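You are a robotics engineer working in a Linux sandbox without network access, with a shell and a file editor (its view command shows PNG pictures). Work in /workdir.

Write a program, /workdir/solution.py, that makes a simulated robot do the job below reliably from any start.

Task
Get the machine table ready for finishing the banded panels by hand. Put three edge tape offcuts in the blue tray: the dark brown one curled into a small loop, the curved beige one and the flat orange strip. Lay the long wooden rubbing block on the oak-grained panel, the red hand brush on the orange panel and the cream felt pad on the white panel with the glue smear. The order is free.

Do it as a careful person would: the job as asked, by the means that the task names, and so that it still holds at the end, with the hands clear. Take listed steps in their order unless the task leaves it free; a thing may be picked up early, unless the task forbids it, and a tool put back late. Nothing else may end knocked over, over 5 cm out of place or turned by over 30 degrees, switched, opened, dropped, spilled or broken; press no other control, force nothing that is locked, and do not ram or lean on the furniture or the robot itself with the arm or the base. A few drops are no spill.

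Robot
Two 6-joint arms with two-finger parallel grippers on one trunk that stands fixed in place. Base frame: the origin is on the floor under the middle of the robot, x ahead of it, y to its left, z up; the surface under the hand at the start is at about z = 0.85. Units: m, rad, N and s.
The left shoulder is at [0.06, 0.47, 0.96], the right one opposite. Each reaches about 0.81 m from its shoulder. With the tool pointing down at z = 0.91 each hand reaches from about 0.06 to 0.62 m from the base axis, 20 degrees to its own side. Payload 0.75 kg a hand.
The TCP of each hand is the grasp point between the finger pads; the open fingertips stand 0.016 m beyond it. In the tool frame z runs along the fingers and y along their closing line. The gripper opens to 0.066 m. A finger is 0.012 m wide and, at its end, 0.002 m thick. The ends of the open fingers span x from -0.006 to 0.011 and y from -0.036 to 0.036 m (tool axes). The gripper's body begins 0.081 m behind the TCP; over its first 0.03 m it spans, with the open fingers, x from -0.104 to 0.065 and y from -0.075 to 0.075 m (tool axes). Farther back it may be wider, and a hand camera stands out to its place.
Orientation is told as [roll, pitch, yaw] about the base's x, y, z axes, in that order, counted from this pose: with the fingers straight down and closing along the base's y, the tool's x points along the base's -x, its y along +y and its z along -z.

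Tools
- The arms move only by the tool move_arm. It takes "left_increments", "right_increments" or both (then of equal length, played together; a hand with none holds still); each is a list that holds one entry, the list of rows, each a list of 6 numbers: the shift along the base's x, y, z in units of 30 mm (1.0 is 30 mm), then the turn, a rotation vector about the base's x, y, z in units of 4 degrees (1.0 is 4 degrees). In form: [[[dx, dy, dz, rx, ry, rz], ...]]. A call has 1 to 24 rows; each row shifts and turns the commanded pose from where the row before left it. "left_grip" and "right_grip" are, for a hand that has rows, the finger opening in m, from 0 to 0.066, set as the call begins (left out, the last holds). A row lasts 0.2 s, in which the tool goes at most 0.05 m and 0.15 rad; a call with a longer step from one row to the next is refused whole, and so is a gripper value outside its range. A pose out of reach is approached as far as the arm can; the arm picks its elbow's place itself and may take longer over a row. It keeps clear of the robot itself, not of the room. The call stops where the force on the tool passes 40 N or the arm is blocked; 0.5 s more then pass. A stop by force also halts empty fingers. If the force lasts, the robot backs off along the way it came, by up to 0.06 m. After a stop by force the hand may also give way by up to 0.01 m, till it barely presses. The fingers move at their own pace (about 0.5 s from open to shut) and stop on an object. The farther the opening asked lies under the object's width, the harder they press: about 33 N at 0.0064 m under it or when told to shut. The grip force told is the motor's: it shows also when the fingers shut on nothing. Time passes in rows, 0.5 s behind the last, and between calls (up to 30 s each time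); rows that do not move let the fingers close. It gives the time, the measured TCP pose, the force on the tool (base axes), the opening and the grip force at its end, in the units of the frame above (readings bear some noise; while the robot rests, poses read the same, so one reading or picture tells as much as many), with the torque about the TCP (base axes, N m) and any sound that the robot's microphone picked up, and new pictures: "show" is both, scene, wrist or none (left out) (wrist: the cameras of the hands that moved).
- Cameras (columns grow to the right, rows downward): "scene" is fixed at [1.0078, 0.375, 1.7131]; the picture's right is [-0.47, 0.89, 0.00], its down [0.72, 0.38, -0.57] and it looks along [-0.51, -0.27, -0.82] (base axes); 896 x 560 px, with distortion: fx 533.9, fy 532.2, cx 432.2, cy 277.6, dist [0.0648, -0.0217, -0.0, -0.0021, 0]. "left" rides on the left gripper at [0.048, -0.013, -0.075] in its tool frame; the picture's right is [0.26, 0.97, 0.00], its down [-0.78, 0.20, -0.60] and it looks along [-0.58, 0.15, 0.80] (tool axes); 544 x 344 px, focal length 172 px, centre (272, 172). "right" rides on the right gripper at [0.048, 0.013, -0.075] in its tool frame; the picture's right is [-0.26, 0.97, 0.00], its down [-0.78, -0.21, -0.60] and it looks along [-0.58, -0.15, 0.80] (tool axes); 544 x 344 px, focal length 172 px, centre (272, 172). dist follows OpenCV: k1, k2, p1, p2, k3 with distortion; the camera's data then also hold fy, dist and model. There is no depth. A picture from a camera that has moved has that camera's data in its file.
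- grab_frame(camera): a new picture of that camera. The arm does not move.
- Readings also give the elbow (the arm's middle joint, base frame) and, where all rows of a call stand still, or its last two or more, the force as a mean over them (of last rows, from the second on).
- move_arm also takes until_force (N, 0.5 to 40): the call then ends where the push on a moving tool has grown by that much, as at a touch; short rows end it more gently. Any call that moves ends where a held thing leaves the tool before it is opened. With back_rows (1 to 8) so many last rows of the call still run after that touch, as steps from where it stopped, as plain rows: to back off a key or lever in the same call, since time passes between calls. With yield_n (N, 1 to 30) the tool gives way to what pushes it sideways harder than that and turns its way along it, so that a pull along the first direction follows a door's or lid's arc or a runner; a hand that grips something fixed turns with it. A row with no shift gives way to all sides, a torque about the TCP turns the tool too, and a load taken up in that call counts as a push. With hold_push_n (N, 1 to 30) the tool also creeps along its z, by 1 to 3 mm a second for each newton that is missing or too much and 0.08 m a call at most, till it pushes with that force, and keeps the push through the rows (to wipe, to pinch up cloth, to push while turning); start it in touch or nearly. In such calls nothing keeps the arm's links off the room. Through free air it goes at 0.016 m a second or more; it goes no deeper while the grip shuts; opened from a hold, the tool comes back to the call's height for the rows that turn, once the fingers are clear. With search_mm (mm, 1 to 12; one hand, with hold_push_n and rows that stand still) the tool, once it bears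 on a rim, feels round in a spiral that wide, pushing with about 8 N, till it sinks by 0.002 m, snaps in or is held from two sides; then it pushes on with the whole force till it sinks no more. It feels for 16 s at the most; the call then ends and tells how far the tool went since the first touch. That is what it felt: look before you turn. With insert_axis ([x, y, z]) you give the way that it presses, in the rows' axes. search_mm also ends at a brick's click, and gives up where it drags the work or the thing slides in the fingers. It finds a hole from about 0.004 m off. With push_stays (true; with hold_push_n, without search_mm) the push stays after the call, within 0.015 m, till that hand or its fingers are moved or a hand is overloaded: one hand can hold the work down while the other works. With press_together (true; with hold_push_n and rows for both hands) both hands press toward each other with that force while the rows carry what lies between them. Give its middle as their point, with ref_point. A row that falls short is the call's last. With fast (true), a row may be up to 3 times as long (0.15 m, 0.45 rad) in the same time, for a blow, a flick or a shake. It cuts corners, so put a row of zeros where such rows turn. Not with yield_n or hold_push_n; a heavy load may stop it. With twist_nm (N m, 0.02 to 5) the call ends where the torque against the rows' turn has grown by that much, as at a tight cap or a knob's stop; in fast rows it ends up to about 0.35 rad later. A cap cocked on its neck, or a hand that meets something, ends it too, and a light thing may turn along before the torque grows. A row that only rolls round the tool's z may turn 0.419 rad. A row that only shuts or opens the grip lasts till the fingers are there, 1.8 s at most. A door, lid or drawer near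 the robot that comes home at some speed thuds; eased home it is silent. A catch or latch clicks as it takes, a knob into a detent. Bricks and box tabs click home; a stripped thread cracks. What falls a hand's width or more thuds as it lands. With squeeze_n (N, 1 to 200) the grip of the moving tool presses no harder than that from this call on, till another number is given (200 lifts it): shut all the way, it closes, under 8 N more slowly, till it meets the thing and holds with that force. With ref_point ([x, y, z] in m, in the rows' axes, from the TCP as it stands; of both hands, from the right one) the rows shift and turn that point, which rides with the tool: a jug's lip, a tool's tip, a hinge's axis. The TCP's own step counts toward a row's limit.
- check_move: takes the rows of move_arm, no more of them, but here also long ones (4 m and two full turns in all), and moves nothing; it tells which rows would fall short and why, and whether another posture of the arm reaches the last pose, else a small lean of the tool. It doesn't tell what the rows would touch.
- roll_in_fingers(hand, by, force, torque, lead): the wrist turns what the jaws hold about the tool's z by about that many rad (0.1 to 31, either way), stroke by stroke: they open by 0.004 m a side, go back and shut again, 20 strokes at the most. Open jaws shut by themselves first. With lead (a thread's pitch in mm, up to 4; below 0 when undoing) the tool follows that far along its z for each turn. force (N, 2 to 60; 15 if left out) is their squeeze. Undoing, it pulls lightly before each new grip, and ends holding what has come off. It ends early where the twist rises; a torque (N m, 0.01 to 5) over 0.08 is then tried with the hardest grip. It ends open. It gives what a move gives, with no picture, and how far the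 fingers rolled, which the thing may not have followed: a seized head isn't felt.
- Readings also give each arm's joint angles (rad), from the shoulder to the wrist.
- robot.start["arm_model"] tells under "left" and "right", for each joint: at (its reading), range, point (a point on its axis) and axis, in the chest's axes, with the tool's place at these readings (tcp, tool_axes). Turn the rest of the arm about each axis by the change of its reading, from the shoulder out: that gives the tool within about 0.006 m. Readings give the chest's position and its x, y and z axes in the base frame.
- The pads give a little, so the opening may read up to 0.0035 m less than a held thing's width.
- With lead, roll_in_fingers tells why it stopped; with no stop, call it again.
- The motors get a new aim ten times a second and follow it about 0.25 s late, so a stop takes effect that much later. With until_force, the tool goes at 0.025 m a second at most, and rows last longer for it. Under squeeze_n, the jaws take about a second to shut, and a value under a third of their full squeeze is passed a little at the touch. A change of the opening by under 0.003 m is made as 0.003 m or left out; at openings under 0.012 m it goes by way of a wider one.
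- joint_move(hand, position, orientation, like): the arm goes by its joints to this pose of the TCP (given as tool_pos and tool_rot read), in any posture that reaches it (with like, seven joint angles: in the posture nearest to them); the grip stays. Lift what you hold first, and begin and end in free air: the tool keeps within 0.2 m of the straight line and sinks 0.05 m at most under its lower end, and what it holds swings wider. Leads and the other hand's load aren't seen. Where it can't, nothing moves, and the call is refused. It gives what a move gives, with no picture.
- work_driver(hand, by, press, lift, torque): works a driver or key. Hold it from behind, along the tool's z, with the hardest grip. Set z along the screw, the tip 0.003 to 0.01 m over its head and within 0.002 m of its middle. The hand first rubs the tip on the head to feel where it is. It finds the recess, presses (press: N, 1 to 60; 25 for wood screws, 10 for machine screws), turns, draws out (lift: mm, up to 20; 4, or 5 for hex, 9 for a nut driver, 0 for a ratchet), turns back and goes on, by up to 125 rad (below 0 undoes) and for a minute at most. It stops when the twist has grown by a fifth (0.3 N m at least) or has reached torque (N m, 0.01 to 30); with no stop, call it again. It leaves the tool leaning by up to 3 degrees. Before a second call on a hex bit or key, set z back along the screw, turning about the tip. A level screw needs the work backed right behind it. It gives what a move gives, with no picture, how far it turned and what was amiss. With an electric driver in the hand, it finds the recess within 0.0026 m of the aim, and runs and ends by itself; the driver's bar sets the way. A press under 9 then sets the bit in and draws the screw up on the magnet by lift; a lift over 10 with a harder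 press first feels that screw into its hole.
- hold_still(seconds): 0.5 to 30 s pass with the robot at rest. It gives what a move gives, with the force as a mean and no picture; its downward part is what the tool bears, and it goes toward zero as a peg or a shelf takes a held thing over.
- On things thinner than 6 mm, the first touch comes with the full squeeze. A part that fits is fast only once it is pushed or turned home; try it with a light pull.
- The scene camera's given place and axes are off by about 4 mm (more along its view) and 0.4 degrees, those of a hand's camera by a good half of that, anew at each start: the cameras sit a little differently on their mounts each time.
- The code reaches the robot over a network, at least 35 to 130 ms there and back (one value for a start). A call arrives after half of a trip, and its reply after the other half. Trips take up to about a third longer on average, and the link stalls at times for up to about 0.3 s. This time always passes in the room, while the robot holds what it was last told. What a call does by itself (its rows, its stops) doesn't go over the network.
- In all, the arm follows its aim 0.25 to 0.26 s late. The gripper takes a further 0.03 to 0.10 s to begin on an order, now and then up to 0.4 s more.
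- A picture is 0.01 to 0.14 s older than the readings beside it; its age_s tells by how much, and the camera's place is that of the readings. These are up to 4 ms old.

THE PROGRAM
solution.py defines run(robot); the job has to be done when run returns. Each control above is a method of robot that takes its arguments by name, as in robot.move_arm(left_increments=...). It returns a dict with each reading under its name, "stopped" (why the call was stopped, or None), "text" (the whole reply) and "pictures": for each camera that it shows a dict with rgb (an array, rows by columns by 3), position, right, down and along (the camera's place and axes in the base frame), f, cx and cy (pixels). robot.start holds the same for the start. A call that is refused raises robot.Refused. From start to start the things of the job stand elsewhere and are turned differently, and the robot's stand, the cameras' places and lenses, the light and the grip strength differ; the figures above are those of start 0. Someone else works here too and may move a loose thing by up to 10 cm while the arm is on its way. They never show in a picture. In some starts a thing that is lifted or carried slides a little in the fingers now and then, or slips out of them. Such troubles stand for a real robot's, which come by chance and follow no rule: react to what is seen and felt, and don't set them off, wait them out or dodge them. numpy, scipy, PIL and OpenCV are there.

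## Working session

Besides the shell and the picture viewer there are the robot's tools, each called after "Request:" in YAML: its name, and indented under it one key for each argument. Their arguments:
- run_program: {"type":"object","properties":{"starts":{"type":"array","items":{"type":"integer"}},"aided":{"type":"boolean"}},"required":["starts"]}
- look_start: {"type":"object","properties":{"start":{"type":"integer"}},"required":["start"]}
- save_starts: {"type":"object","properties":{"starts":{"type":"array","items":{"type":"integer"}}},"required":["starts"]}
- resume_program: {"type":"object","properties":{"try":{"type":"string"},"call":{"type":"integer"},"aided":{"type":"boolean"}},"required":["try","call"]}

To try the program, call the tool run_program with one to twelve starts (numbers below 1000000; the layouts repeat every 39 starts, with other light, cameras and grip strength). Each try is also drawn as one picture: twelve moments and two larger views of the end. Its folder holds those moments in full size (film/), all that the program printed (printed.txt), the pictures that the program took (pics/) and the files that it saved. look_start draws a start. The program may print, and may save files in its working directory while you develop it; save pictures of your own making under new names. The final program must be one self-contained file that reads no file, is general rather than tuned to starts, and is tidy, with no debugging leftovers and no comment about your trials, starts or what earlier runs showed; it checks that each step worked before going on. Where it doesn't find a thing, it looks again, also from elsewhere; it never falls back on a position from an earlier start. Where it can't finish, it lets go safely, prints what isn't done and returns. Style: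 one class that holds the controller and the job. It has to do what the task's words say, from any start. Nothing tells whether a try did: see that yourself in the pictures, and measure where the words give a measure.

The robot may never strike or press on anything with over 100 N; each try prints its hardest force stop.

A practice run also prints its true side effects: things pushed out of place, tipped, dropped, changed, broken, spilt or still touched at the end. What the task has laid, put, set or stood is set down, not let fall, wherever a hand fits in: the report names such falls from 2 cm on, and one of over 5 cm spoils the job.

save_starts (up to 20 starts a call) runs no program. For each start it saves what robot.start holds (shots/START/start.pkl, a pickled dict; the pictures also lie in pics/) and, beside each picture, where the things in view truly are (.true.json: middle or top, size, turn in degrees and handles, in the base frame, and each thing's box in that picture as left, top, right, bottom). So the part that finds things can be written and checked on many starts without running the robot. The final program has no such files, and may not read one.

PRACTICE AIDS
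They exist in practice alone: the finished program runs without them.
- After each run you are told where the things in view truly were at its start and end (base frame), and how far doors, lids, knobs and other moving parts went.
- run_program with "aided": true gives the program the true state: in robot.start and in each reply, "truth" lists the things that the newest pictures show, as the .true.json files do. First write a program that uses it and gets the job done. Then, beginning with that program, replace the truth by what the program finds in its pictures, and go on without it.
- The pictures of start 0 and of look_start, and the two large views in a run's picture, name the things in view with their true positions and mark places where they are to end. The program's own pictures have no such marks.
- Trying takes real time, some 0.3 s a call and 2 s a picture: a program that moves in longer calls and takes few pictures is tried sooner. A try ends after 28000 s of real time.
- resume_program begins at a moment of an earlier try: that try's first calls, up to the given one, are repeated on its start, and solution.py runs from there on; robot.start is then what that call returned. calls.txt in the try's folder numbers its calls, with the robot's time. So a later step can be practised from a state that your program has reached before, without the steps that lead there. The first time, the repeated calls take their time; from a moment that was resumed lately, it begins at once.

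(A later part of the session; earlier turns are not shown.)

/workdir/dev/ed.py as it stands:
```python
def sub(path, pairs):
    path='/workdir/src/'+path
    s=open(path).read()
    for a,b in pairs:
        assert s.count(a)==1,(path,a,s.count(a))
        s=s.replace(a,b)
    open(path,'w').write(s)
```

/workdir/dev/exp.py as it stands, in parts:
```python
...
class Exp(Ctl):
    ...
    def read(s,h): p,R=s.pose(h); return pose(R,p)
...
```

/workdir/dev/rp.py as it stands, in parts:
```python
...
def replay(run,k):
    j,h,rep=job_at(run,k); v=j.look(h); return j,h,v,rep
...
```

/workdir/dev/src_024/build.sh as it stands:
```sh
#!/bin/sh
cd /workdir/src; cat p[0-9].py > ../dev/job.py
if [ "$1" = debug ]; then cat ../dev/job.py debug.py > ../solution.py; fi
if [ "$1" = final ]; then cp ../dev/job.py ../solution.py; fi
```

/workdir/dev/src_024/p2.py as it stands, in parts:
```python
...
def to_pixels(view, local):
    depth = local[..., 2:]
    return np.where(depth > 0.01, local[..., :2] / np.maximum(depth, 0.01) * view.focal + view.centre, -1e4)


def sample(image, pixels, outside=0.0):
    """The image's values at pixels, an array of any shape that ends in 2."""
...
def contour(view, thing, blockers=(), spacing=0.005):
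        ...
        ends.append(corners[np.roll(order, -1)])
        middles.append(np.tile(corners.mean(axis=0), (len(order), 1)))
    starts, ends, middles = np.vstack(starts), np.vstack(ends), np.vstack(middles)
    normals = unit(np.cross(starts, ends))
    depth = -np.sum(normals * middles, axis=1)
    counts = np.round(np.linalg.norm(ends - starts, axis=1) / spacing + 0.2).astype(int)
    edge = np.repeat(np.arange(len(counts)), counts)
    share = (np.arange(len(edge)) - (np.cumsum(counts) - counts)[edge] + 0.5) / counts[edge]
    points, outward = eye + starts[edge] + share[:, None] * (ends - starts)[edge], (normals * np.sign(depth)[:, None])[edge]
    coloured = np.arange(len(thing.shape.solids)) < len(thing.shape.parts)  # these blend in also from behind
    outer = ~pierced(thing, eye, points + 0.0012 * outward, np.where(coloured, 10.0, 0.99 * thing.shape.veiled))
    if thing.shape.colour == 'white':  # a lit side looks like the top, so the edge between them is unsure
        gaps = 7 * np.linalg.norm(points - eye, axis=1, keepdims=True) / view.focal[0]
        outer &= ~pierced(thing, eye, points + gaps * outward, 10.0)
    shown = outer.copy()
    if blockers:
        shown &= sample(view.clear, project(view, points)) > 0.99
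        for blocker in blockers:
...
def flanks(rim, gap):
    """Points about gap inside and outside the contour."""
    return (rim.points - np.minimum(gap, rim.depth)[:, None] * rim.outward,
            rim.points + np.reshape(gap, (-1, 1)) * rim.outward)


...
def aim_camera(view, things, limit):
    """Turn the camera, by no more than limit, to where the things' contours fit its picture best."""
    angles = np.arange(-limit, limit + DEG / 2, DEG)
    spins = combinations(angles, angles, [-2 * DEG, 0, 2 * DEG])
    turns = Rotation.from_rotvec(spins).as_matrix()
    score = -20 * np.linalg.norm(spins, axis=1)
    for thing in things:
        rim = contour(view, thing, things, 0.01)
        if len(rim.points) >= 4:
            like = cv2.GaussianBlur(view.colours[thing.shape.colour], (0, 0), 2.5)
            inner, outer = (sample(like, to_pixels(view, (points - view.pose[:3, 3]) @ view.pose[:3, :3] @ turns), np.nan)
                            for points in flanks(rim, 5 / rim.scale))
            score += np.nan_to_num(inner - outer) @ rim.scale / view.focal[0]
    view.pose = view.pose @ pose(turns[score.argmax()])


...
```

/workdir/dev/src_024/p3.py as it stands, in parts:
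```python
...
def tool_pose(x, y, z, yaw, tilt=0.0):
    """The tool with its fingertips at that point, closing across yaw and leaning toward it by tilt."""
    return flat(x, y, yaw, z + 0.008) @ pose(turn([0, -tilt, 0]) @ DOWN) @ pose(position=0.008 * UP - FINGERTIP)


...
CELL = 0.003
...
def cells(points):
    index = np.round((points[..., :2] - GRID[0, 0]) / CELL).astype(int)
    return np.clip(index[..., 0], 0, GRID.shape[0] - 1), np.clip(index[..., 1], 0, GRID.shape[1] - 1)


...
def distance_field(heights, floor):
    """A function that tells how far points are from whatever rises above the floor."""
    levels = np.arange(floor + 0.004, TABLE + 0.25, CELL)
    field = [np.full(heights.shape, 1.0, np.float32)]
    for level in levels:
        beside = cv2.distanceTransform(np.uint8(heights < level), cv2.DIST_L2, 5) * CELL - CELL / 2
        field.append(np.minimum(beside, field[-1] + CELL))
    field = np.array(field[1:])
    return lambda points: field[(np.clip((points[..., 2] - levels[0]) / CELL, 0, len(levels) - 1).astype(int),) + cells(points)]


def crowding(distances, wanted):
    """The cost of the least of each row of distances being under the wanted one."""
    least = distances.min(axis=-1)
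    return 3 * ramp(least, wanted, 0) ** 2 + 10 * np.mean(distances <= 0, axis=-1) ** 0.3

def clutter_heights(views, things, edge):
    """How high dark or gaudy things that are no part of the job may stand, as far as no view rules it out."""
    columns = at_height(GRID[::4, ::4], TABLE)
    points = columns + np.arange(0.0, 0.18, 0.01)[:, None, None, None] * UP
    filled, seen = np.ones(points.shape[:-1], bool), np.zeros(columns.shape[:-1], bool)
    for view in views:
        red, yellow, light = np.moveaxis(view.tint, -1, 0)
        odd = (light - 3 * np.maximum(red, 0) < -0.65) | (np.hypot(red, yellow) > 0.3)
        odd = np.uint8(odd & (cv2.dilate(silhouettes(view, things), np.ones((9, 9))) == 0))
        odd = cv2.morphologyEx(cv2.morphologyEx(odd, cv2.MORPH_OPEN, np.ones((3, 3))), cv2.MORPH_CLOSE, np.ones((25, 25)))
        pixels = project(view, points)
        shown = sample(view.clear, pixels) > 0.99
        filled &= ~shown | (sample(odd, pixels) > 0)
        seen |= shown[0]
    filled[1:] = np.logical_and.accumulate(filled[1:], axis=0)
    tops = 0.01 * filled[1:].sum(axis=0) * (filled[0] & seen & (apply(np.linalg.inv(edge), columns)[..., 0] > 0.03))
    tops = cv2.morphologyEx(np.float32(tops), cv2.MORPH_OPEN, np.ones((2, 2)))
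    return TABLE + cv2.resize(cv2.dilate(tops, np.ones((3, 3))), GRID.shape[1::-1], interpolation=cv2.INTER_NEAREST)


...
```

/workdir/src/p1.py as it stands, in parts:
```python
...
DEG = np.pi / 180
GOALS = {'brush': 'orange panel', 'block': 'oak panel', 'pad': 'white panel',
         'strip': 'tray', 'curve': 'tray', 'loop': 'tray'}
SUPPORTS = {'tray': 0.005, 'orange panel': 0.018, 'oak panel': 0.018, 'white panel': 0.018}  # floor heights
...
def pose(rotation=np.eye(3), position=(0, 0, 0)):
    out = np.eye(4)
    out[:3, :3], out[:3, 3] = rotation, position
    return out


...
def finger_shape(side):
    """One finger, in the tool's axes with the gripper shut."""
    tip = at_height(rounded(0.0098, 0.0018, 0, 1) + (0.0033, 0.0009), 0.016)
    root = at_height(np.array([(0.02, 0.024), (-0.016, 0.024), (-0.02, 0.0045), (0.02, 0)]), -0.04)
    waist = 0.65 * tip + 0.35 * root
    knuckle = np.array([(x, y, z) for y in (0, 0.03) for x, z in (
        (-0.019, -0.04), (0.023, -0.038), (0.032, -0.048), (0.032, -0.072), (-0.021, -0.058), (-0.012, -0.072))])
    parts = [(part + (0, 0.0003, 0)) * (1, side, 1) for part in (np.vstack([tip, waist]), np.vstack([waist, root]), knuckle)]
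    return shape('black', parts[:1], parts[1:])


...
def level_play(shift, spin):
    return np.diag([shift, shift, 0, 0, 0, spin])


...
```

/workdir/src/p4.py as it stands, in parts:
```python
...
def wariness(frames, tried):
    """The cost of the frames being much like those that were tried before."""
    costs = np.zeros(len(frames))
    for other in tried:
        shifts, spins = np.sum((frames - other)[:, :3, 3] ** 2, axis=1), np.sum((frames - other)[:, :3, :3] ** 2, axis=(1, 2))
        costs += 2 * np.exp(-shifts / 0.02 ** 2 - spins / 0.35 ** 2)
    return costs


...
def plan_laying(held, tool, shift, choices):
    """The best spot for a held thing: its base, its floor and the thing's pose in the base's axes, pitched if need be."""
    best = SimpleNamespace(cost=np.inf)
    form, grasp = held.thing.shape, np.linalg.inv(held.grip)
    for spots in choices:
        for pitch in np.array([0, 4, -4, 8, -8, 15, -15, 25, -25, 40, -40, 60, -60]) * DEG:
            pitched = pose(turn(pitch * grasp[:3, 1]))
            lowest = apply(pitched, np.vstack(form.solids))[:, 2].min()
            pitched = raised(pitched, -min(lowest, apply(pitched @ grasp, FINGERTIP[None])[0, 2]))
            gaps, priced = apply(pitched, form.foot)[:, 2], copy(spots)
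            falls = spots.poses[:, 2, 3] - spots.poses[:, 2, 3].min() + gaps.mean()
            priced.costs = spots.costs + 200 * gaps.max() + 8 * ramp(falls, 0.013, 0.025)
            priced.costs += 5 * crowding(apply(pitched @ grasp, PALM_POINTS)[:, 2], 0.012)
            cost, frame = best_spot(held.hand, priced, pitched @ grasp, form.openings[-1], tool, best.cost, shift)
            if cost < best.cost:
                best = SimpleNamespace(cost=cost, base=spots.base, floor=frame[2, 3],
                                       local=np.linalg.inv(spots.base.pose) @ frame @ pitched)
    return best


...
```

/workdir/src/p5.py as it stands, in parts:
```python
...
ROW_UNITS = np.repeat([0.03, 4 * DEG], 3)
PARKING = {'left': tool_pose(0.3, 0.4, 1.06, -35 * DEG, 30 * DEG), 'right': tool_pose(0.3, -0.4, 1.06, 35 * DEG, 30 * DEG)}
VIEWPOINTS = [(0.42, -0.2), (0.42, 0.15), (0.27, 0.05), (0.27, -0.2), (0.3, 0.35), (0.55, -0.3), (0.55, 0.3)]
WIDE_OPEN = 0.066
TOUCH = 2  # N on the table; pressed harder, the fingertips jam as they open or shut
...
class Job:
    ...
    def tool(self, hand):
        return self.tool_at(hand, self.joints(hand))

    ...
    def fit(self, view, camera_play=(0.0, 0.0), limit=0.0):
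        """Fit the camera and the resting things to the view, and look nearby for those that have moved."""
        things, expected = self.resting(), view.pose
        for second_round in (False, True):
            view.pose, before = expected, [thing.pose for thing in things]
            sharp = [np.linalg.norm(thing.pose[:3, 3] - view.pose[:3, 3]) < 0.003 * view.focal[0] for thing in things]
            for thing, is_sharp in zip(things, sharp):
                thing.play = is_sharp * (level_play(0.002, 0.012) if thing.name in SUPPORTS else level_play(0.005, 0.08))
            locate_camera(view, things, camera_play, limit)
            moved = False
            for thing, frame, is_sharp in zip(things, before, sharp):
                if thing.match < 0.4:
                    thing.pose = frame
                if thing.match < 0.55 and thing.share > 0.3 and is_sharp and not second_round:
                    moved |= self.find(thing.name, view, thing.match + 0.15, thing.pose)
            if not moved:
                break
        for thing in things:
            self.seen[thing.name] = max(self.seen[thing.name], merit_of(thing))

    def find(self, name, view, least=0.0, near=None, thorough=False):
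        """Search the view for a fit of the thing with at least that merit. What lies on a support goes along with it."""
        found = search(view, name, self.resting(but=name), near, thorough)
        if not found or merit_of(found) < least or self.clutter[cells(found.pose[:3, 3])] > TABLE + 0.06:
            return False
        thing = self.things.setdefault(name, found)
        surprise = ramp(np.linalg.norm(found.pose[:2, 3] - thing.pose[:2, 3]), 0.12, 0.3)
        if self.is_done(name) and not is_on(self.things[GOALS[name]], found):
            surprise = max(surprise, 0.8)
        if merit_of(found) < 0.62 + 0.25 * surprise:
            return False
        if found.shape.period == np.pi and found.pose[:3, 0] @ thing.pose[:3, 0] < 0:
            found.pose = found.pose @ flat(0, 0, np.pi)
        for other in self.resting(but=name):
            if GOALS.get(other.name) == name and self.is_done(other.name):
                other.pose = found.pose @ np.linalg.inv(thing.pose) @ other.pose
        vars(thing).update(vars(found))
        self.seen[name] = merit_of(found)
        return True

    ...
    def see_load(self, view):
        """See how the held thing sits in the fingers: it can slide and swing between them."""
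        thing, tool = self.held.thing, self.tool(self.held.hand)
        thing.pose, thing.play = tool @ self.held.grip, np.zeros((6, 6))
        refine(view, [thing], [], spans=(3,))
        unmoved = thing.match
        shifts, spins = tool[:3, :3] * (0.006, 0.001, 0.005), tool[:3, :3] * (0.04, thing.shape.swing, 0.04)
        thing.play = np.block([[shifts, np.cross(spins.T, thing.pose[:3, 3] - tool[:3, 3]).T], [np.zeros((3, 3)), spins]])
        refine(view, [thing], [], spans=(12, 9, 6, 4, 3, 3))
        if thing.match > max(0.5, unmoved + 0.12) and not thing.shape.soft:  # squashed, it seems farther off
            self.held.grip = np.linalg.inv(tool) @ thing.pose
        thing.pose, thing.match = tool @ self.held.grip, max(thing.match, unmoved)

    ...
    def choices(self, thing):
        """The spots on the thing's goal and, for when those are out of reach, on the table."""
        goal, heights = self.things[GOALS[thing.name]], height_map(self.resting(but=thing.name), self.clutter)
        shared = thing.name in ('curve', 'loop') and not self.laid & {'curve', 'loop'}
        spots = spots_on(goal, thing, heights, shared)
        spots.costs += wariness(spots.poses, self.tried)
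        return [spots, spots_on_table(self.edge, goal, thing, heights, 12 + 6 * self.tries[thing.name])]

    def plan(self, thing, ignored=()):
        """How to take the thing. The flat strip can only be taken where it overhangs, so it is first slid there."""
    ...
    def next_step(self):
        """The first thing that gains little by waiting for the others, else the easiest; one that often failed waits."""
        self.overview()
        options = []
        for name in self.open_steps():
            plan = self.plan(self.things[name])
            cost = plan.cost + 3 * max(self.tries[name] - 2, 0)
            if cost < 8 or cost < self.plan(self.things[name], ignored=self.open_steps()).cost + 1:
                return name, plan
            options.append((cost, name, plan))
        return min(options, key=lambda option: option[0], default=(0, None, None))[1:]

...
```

```bash
cd /workdir/dev; export OMP_NUM_THREADS=1 OPENBLAS_NUM_THREADS=1
python - <<'E'
from ed import sub
sub('p1.py',[("""    parts = [(part + (0, 0.0003, 0)) * (1, side, 1) for part in (np.vstack([tip, waist]), np.vstack([waist, root]), knuckle)]
""","""    parts = [(part + (0, 0.0003, 0)) * (1, side, 1)
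             for part in (np.vstack([tip, waist]), np.vstack([waist, root]), knuckle)]
""")])
sub('p2.py',[("""    points, outward = eye + starts[edge] + share[:, None] * (ends - starts)[edge], (normals * np.sign(depth)[:, None])[edge]
""","""    points = eye + starts[edge] + share[:, None] * (ends - starts)[edge]
    outward = (normals * np.sign(depth)[:, None])[edge]
"""),
("""            inner, outer = (sample(like, to_pixels(view, (points - view.pose[:3, 3]) @ view.pose[:3, :3] @ turns), np.nan)
                            for points in flanks(rim, 5 / rim.scale))
""","""            sides = [(points - view.pose[:3, 3]) @ view.pose[:3, :3] for points in flanks(rim, 5 / rim.scale)]
            inner, outer = (sample(like, to_pixels(view, side @ turns), np.nan) for side in sides)
""")])
sub('p3.py',[("""    field = np.array(field[1:])
    return lambda points: field[(np.clip((points[..., 2] - levels[0]) / CELL, 0, len(levels) - 1).astype(int),) + cells(points)]
""","""    field = np.array(field[1:])

    def distance(points):
        layers = np.clip((points[..., 2] - levels[0]) / CELL, 0, len(levels) - 1).astype(int)
        return field[(layers,) + cells(points)]

    return distance
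"""),
("""        odd = cv2.morphologyEx(cv2.morphologyEx(odd, cv2.MORPH_OPEN, np.ones((3, 3))), cv2.MORPH_CLOSE, np.ones((25, 25)))
""","""        odd = cv2.morphologyEx(odd, cv2.MORPH_OPEN, np.ones((3, 3)))
        odd = cv2.morphologyEx(odd, cv2.MORPH_CLOSE, np.ones((25, 25)))
""")])
sub('p4.py',[("""        shifts, spins = np.sum((frames - other)[:, :3, 3] ** 2, axis=1), np.sum((frames - other)[:, :3, :3] ** 2, axis=(1, 2))
""","""        squares = (frames - other) ** 2
        shifts, spins = squares[:, :3, 3].sum(axis=1), squares[:, :3, :3].sum(axis=(1, 2))
"""),
("""The best spot for a held thing: its base, its floor and the thing's pose in the base's axes, pitched if need be.""",
 """The best spot for a held thing: its base, its floor and its pose in the base's axes, pitched if need be.""")])
sub('p5.py',[("""PARKING = {'left': tool_pose(0.3, 0.4, 1.06, -35 * DEG, 30 * DEG), 'right': tool_pose(0.3, -0.4, 1.06, 35 * DEG, 30 * DEG)}
""","""PARKING = {'left': tool_pose(0.3, 0.4, 1.06, -35 * DEG, 30 * DEG),
           'right': tool_pose(0.3, -0.4, 1.06, 35 * DEG, 30 * DEG)}
"""),
("""                thing.play = is_sharp * (level_play(0.002, 0.012) if thing.name in SUPPORTS else level_play(0.005, 0.08))
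""","""                play = level_play(0.002, 0.012) if thing.name in SUPPORTS else level_play(0.005, 0.08)
                thing.play = is_sharp * play
"""),
("""Search the view for a fit of the thing with at least that merit. What lies on a support goes along with it.""",
 """Search the view for a fit of the thing with at least that merit. What lies on a support moves with it."""),
("""        thing.play = np.block([[shifts, np.cross(spins.T, thing.pose[:3, 3] - tool[:3, 3]).T], [np.zeros((3, 3)), spins]])
""","""        swings = np.cross(spins.T, thing.pose[:3, 3] - tool[:3, 3]).T
        thing.play = np.block([[shifts, swings], [np.zeros((3, 3)), spins]])
"""),
("""The first thing that gains little by waiting for the others, else the easiest; one that often failed waits.""",
 """The first thing that the others hardly hinder, else the easiest; one that has often failed waits.""")])
E
sh ../src/build.sh final; awk 'length>120{print FILENAME": "FNR": "length}' ../src/p[0-9].py; python -c "import ast;ast.parse(open('/workdir/solution.py').read())"; python w4.py 24:134/39 24:134/50; python - <<'E'
from rp import *
j,h,v,rep=replay('24:134',49)
s=plan_laying(j.held,j.tool(h),j.flaws[h][6:],j.choices(j.held.thing)); print(s.cost,s.floor,(s.base.pose@s.local).round(3))
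j,h,v,rep=replay('24:134',38)
print(j.plan(j.things['strip']).cost,j.plan(j.things['strip'],list(GOALS)).cost)
E
grep -n "truth\|pickle\|open(" /workdir/solution.py; wc /workdir/solution.py
```

```text
24:134/39 tra:.92/.3 oak:.99/.3 whi:.98/.2 blo:.93/.7 pad:.83/.6 str:1.00/.8 loo:.80/1.0 cur:.71/.6
24:134/50 tra:1.00/.5 oak:.99/.2 str:.99/.4 loo:.77/.9 cur:.45/.3
12.380841134953576 0.863 [[-0.254  0.967 -0.035  0.492]
 [-0.957 -0.256 -0.135 -0.085]
 [-0.139 -0.     0.99   0.868]
 [ 0.     0.     0.     1.   ]]
 1461  9024 76991 /workdir/solution.pyTraceback (most recent call last):
  File "<stdin>", line 4, in <module>
  File "/workdir/dev/rp.py", line 23, in replay
    j,h,rep=job_at(run,k); v=j.look(h); return j,h,v,rep
            ~~~~~~^^^^^^^
  File "/workdir/dev/rp.py", line 13, in job_at
    h,s,rep=load(run,k)
            ~~~~^^^^^^^
  File "/workdir/dev/rp.py", line 10, in load
    return pickle.load(open(f'{d}/look{k:03d}.pkl','rb'))
                       ~~~~^^^^^^^^^^^^^^^^^^^^^^^^^^^^^
FileNotFoundError: [Errno 2] No such file or directory: '/workdir/runs/024_start134/look038.pkl'
```

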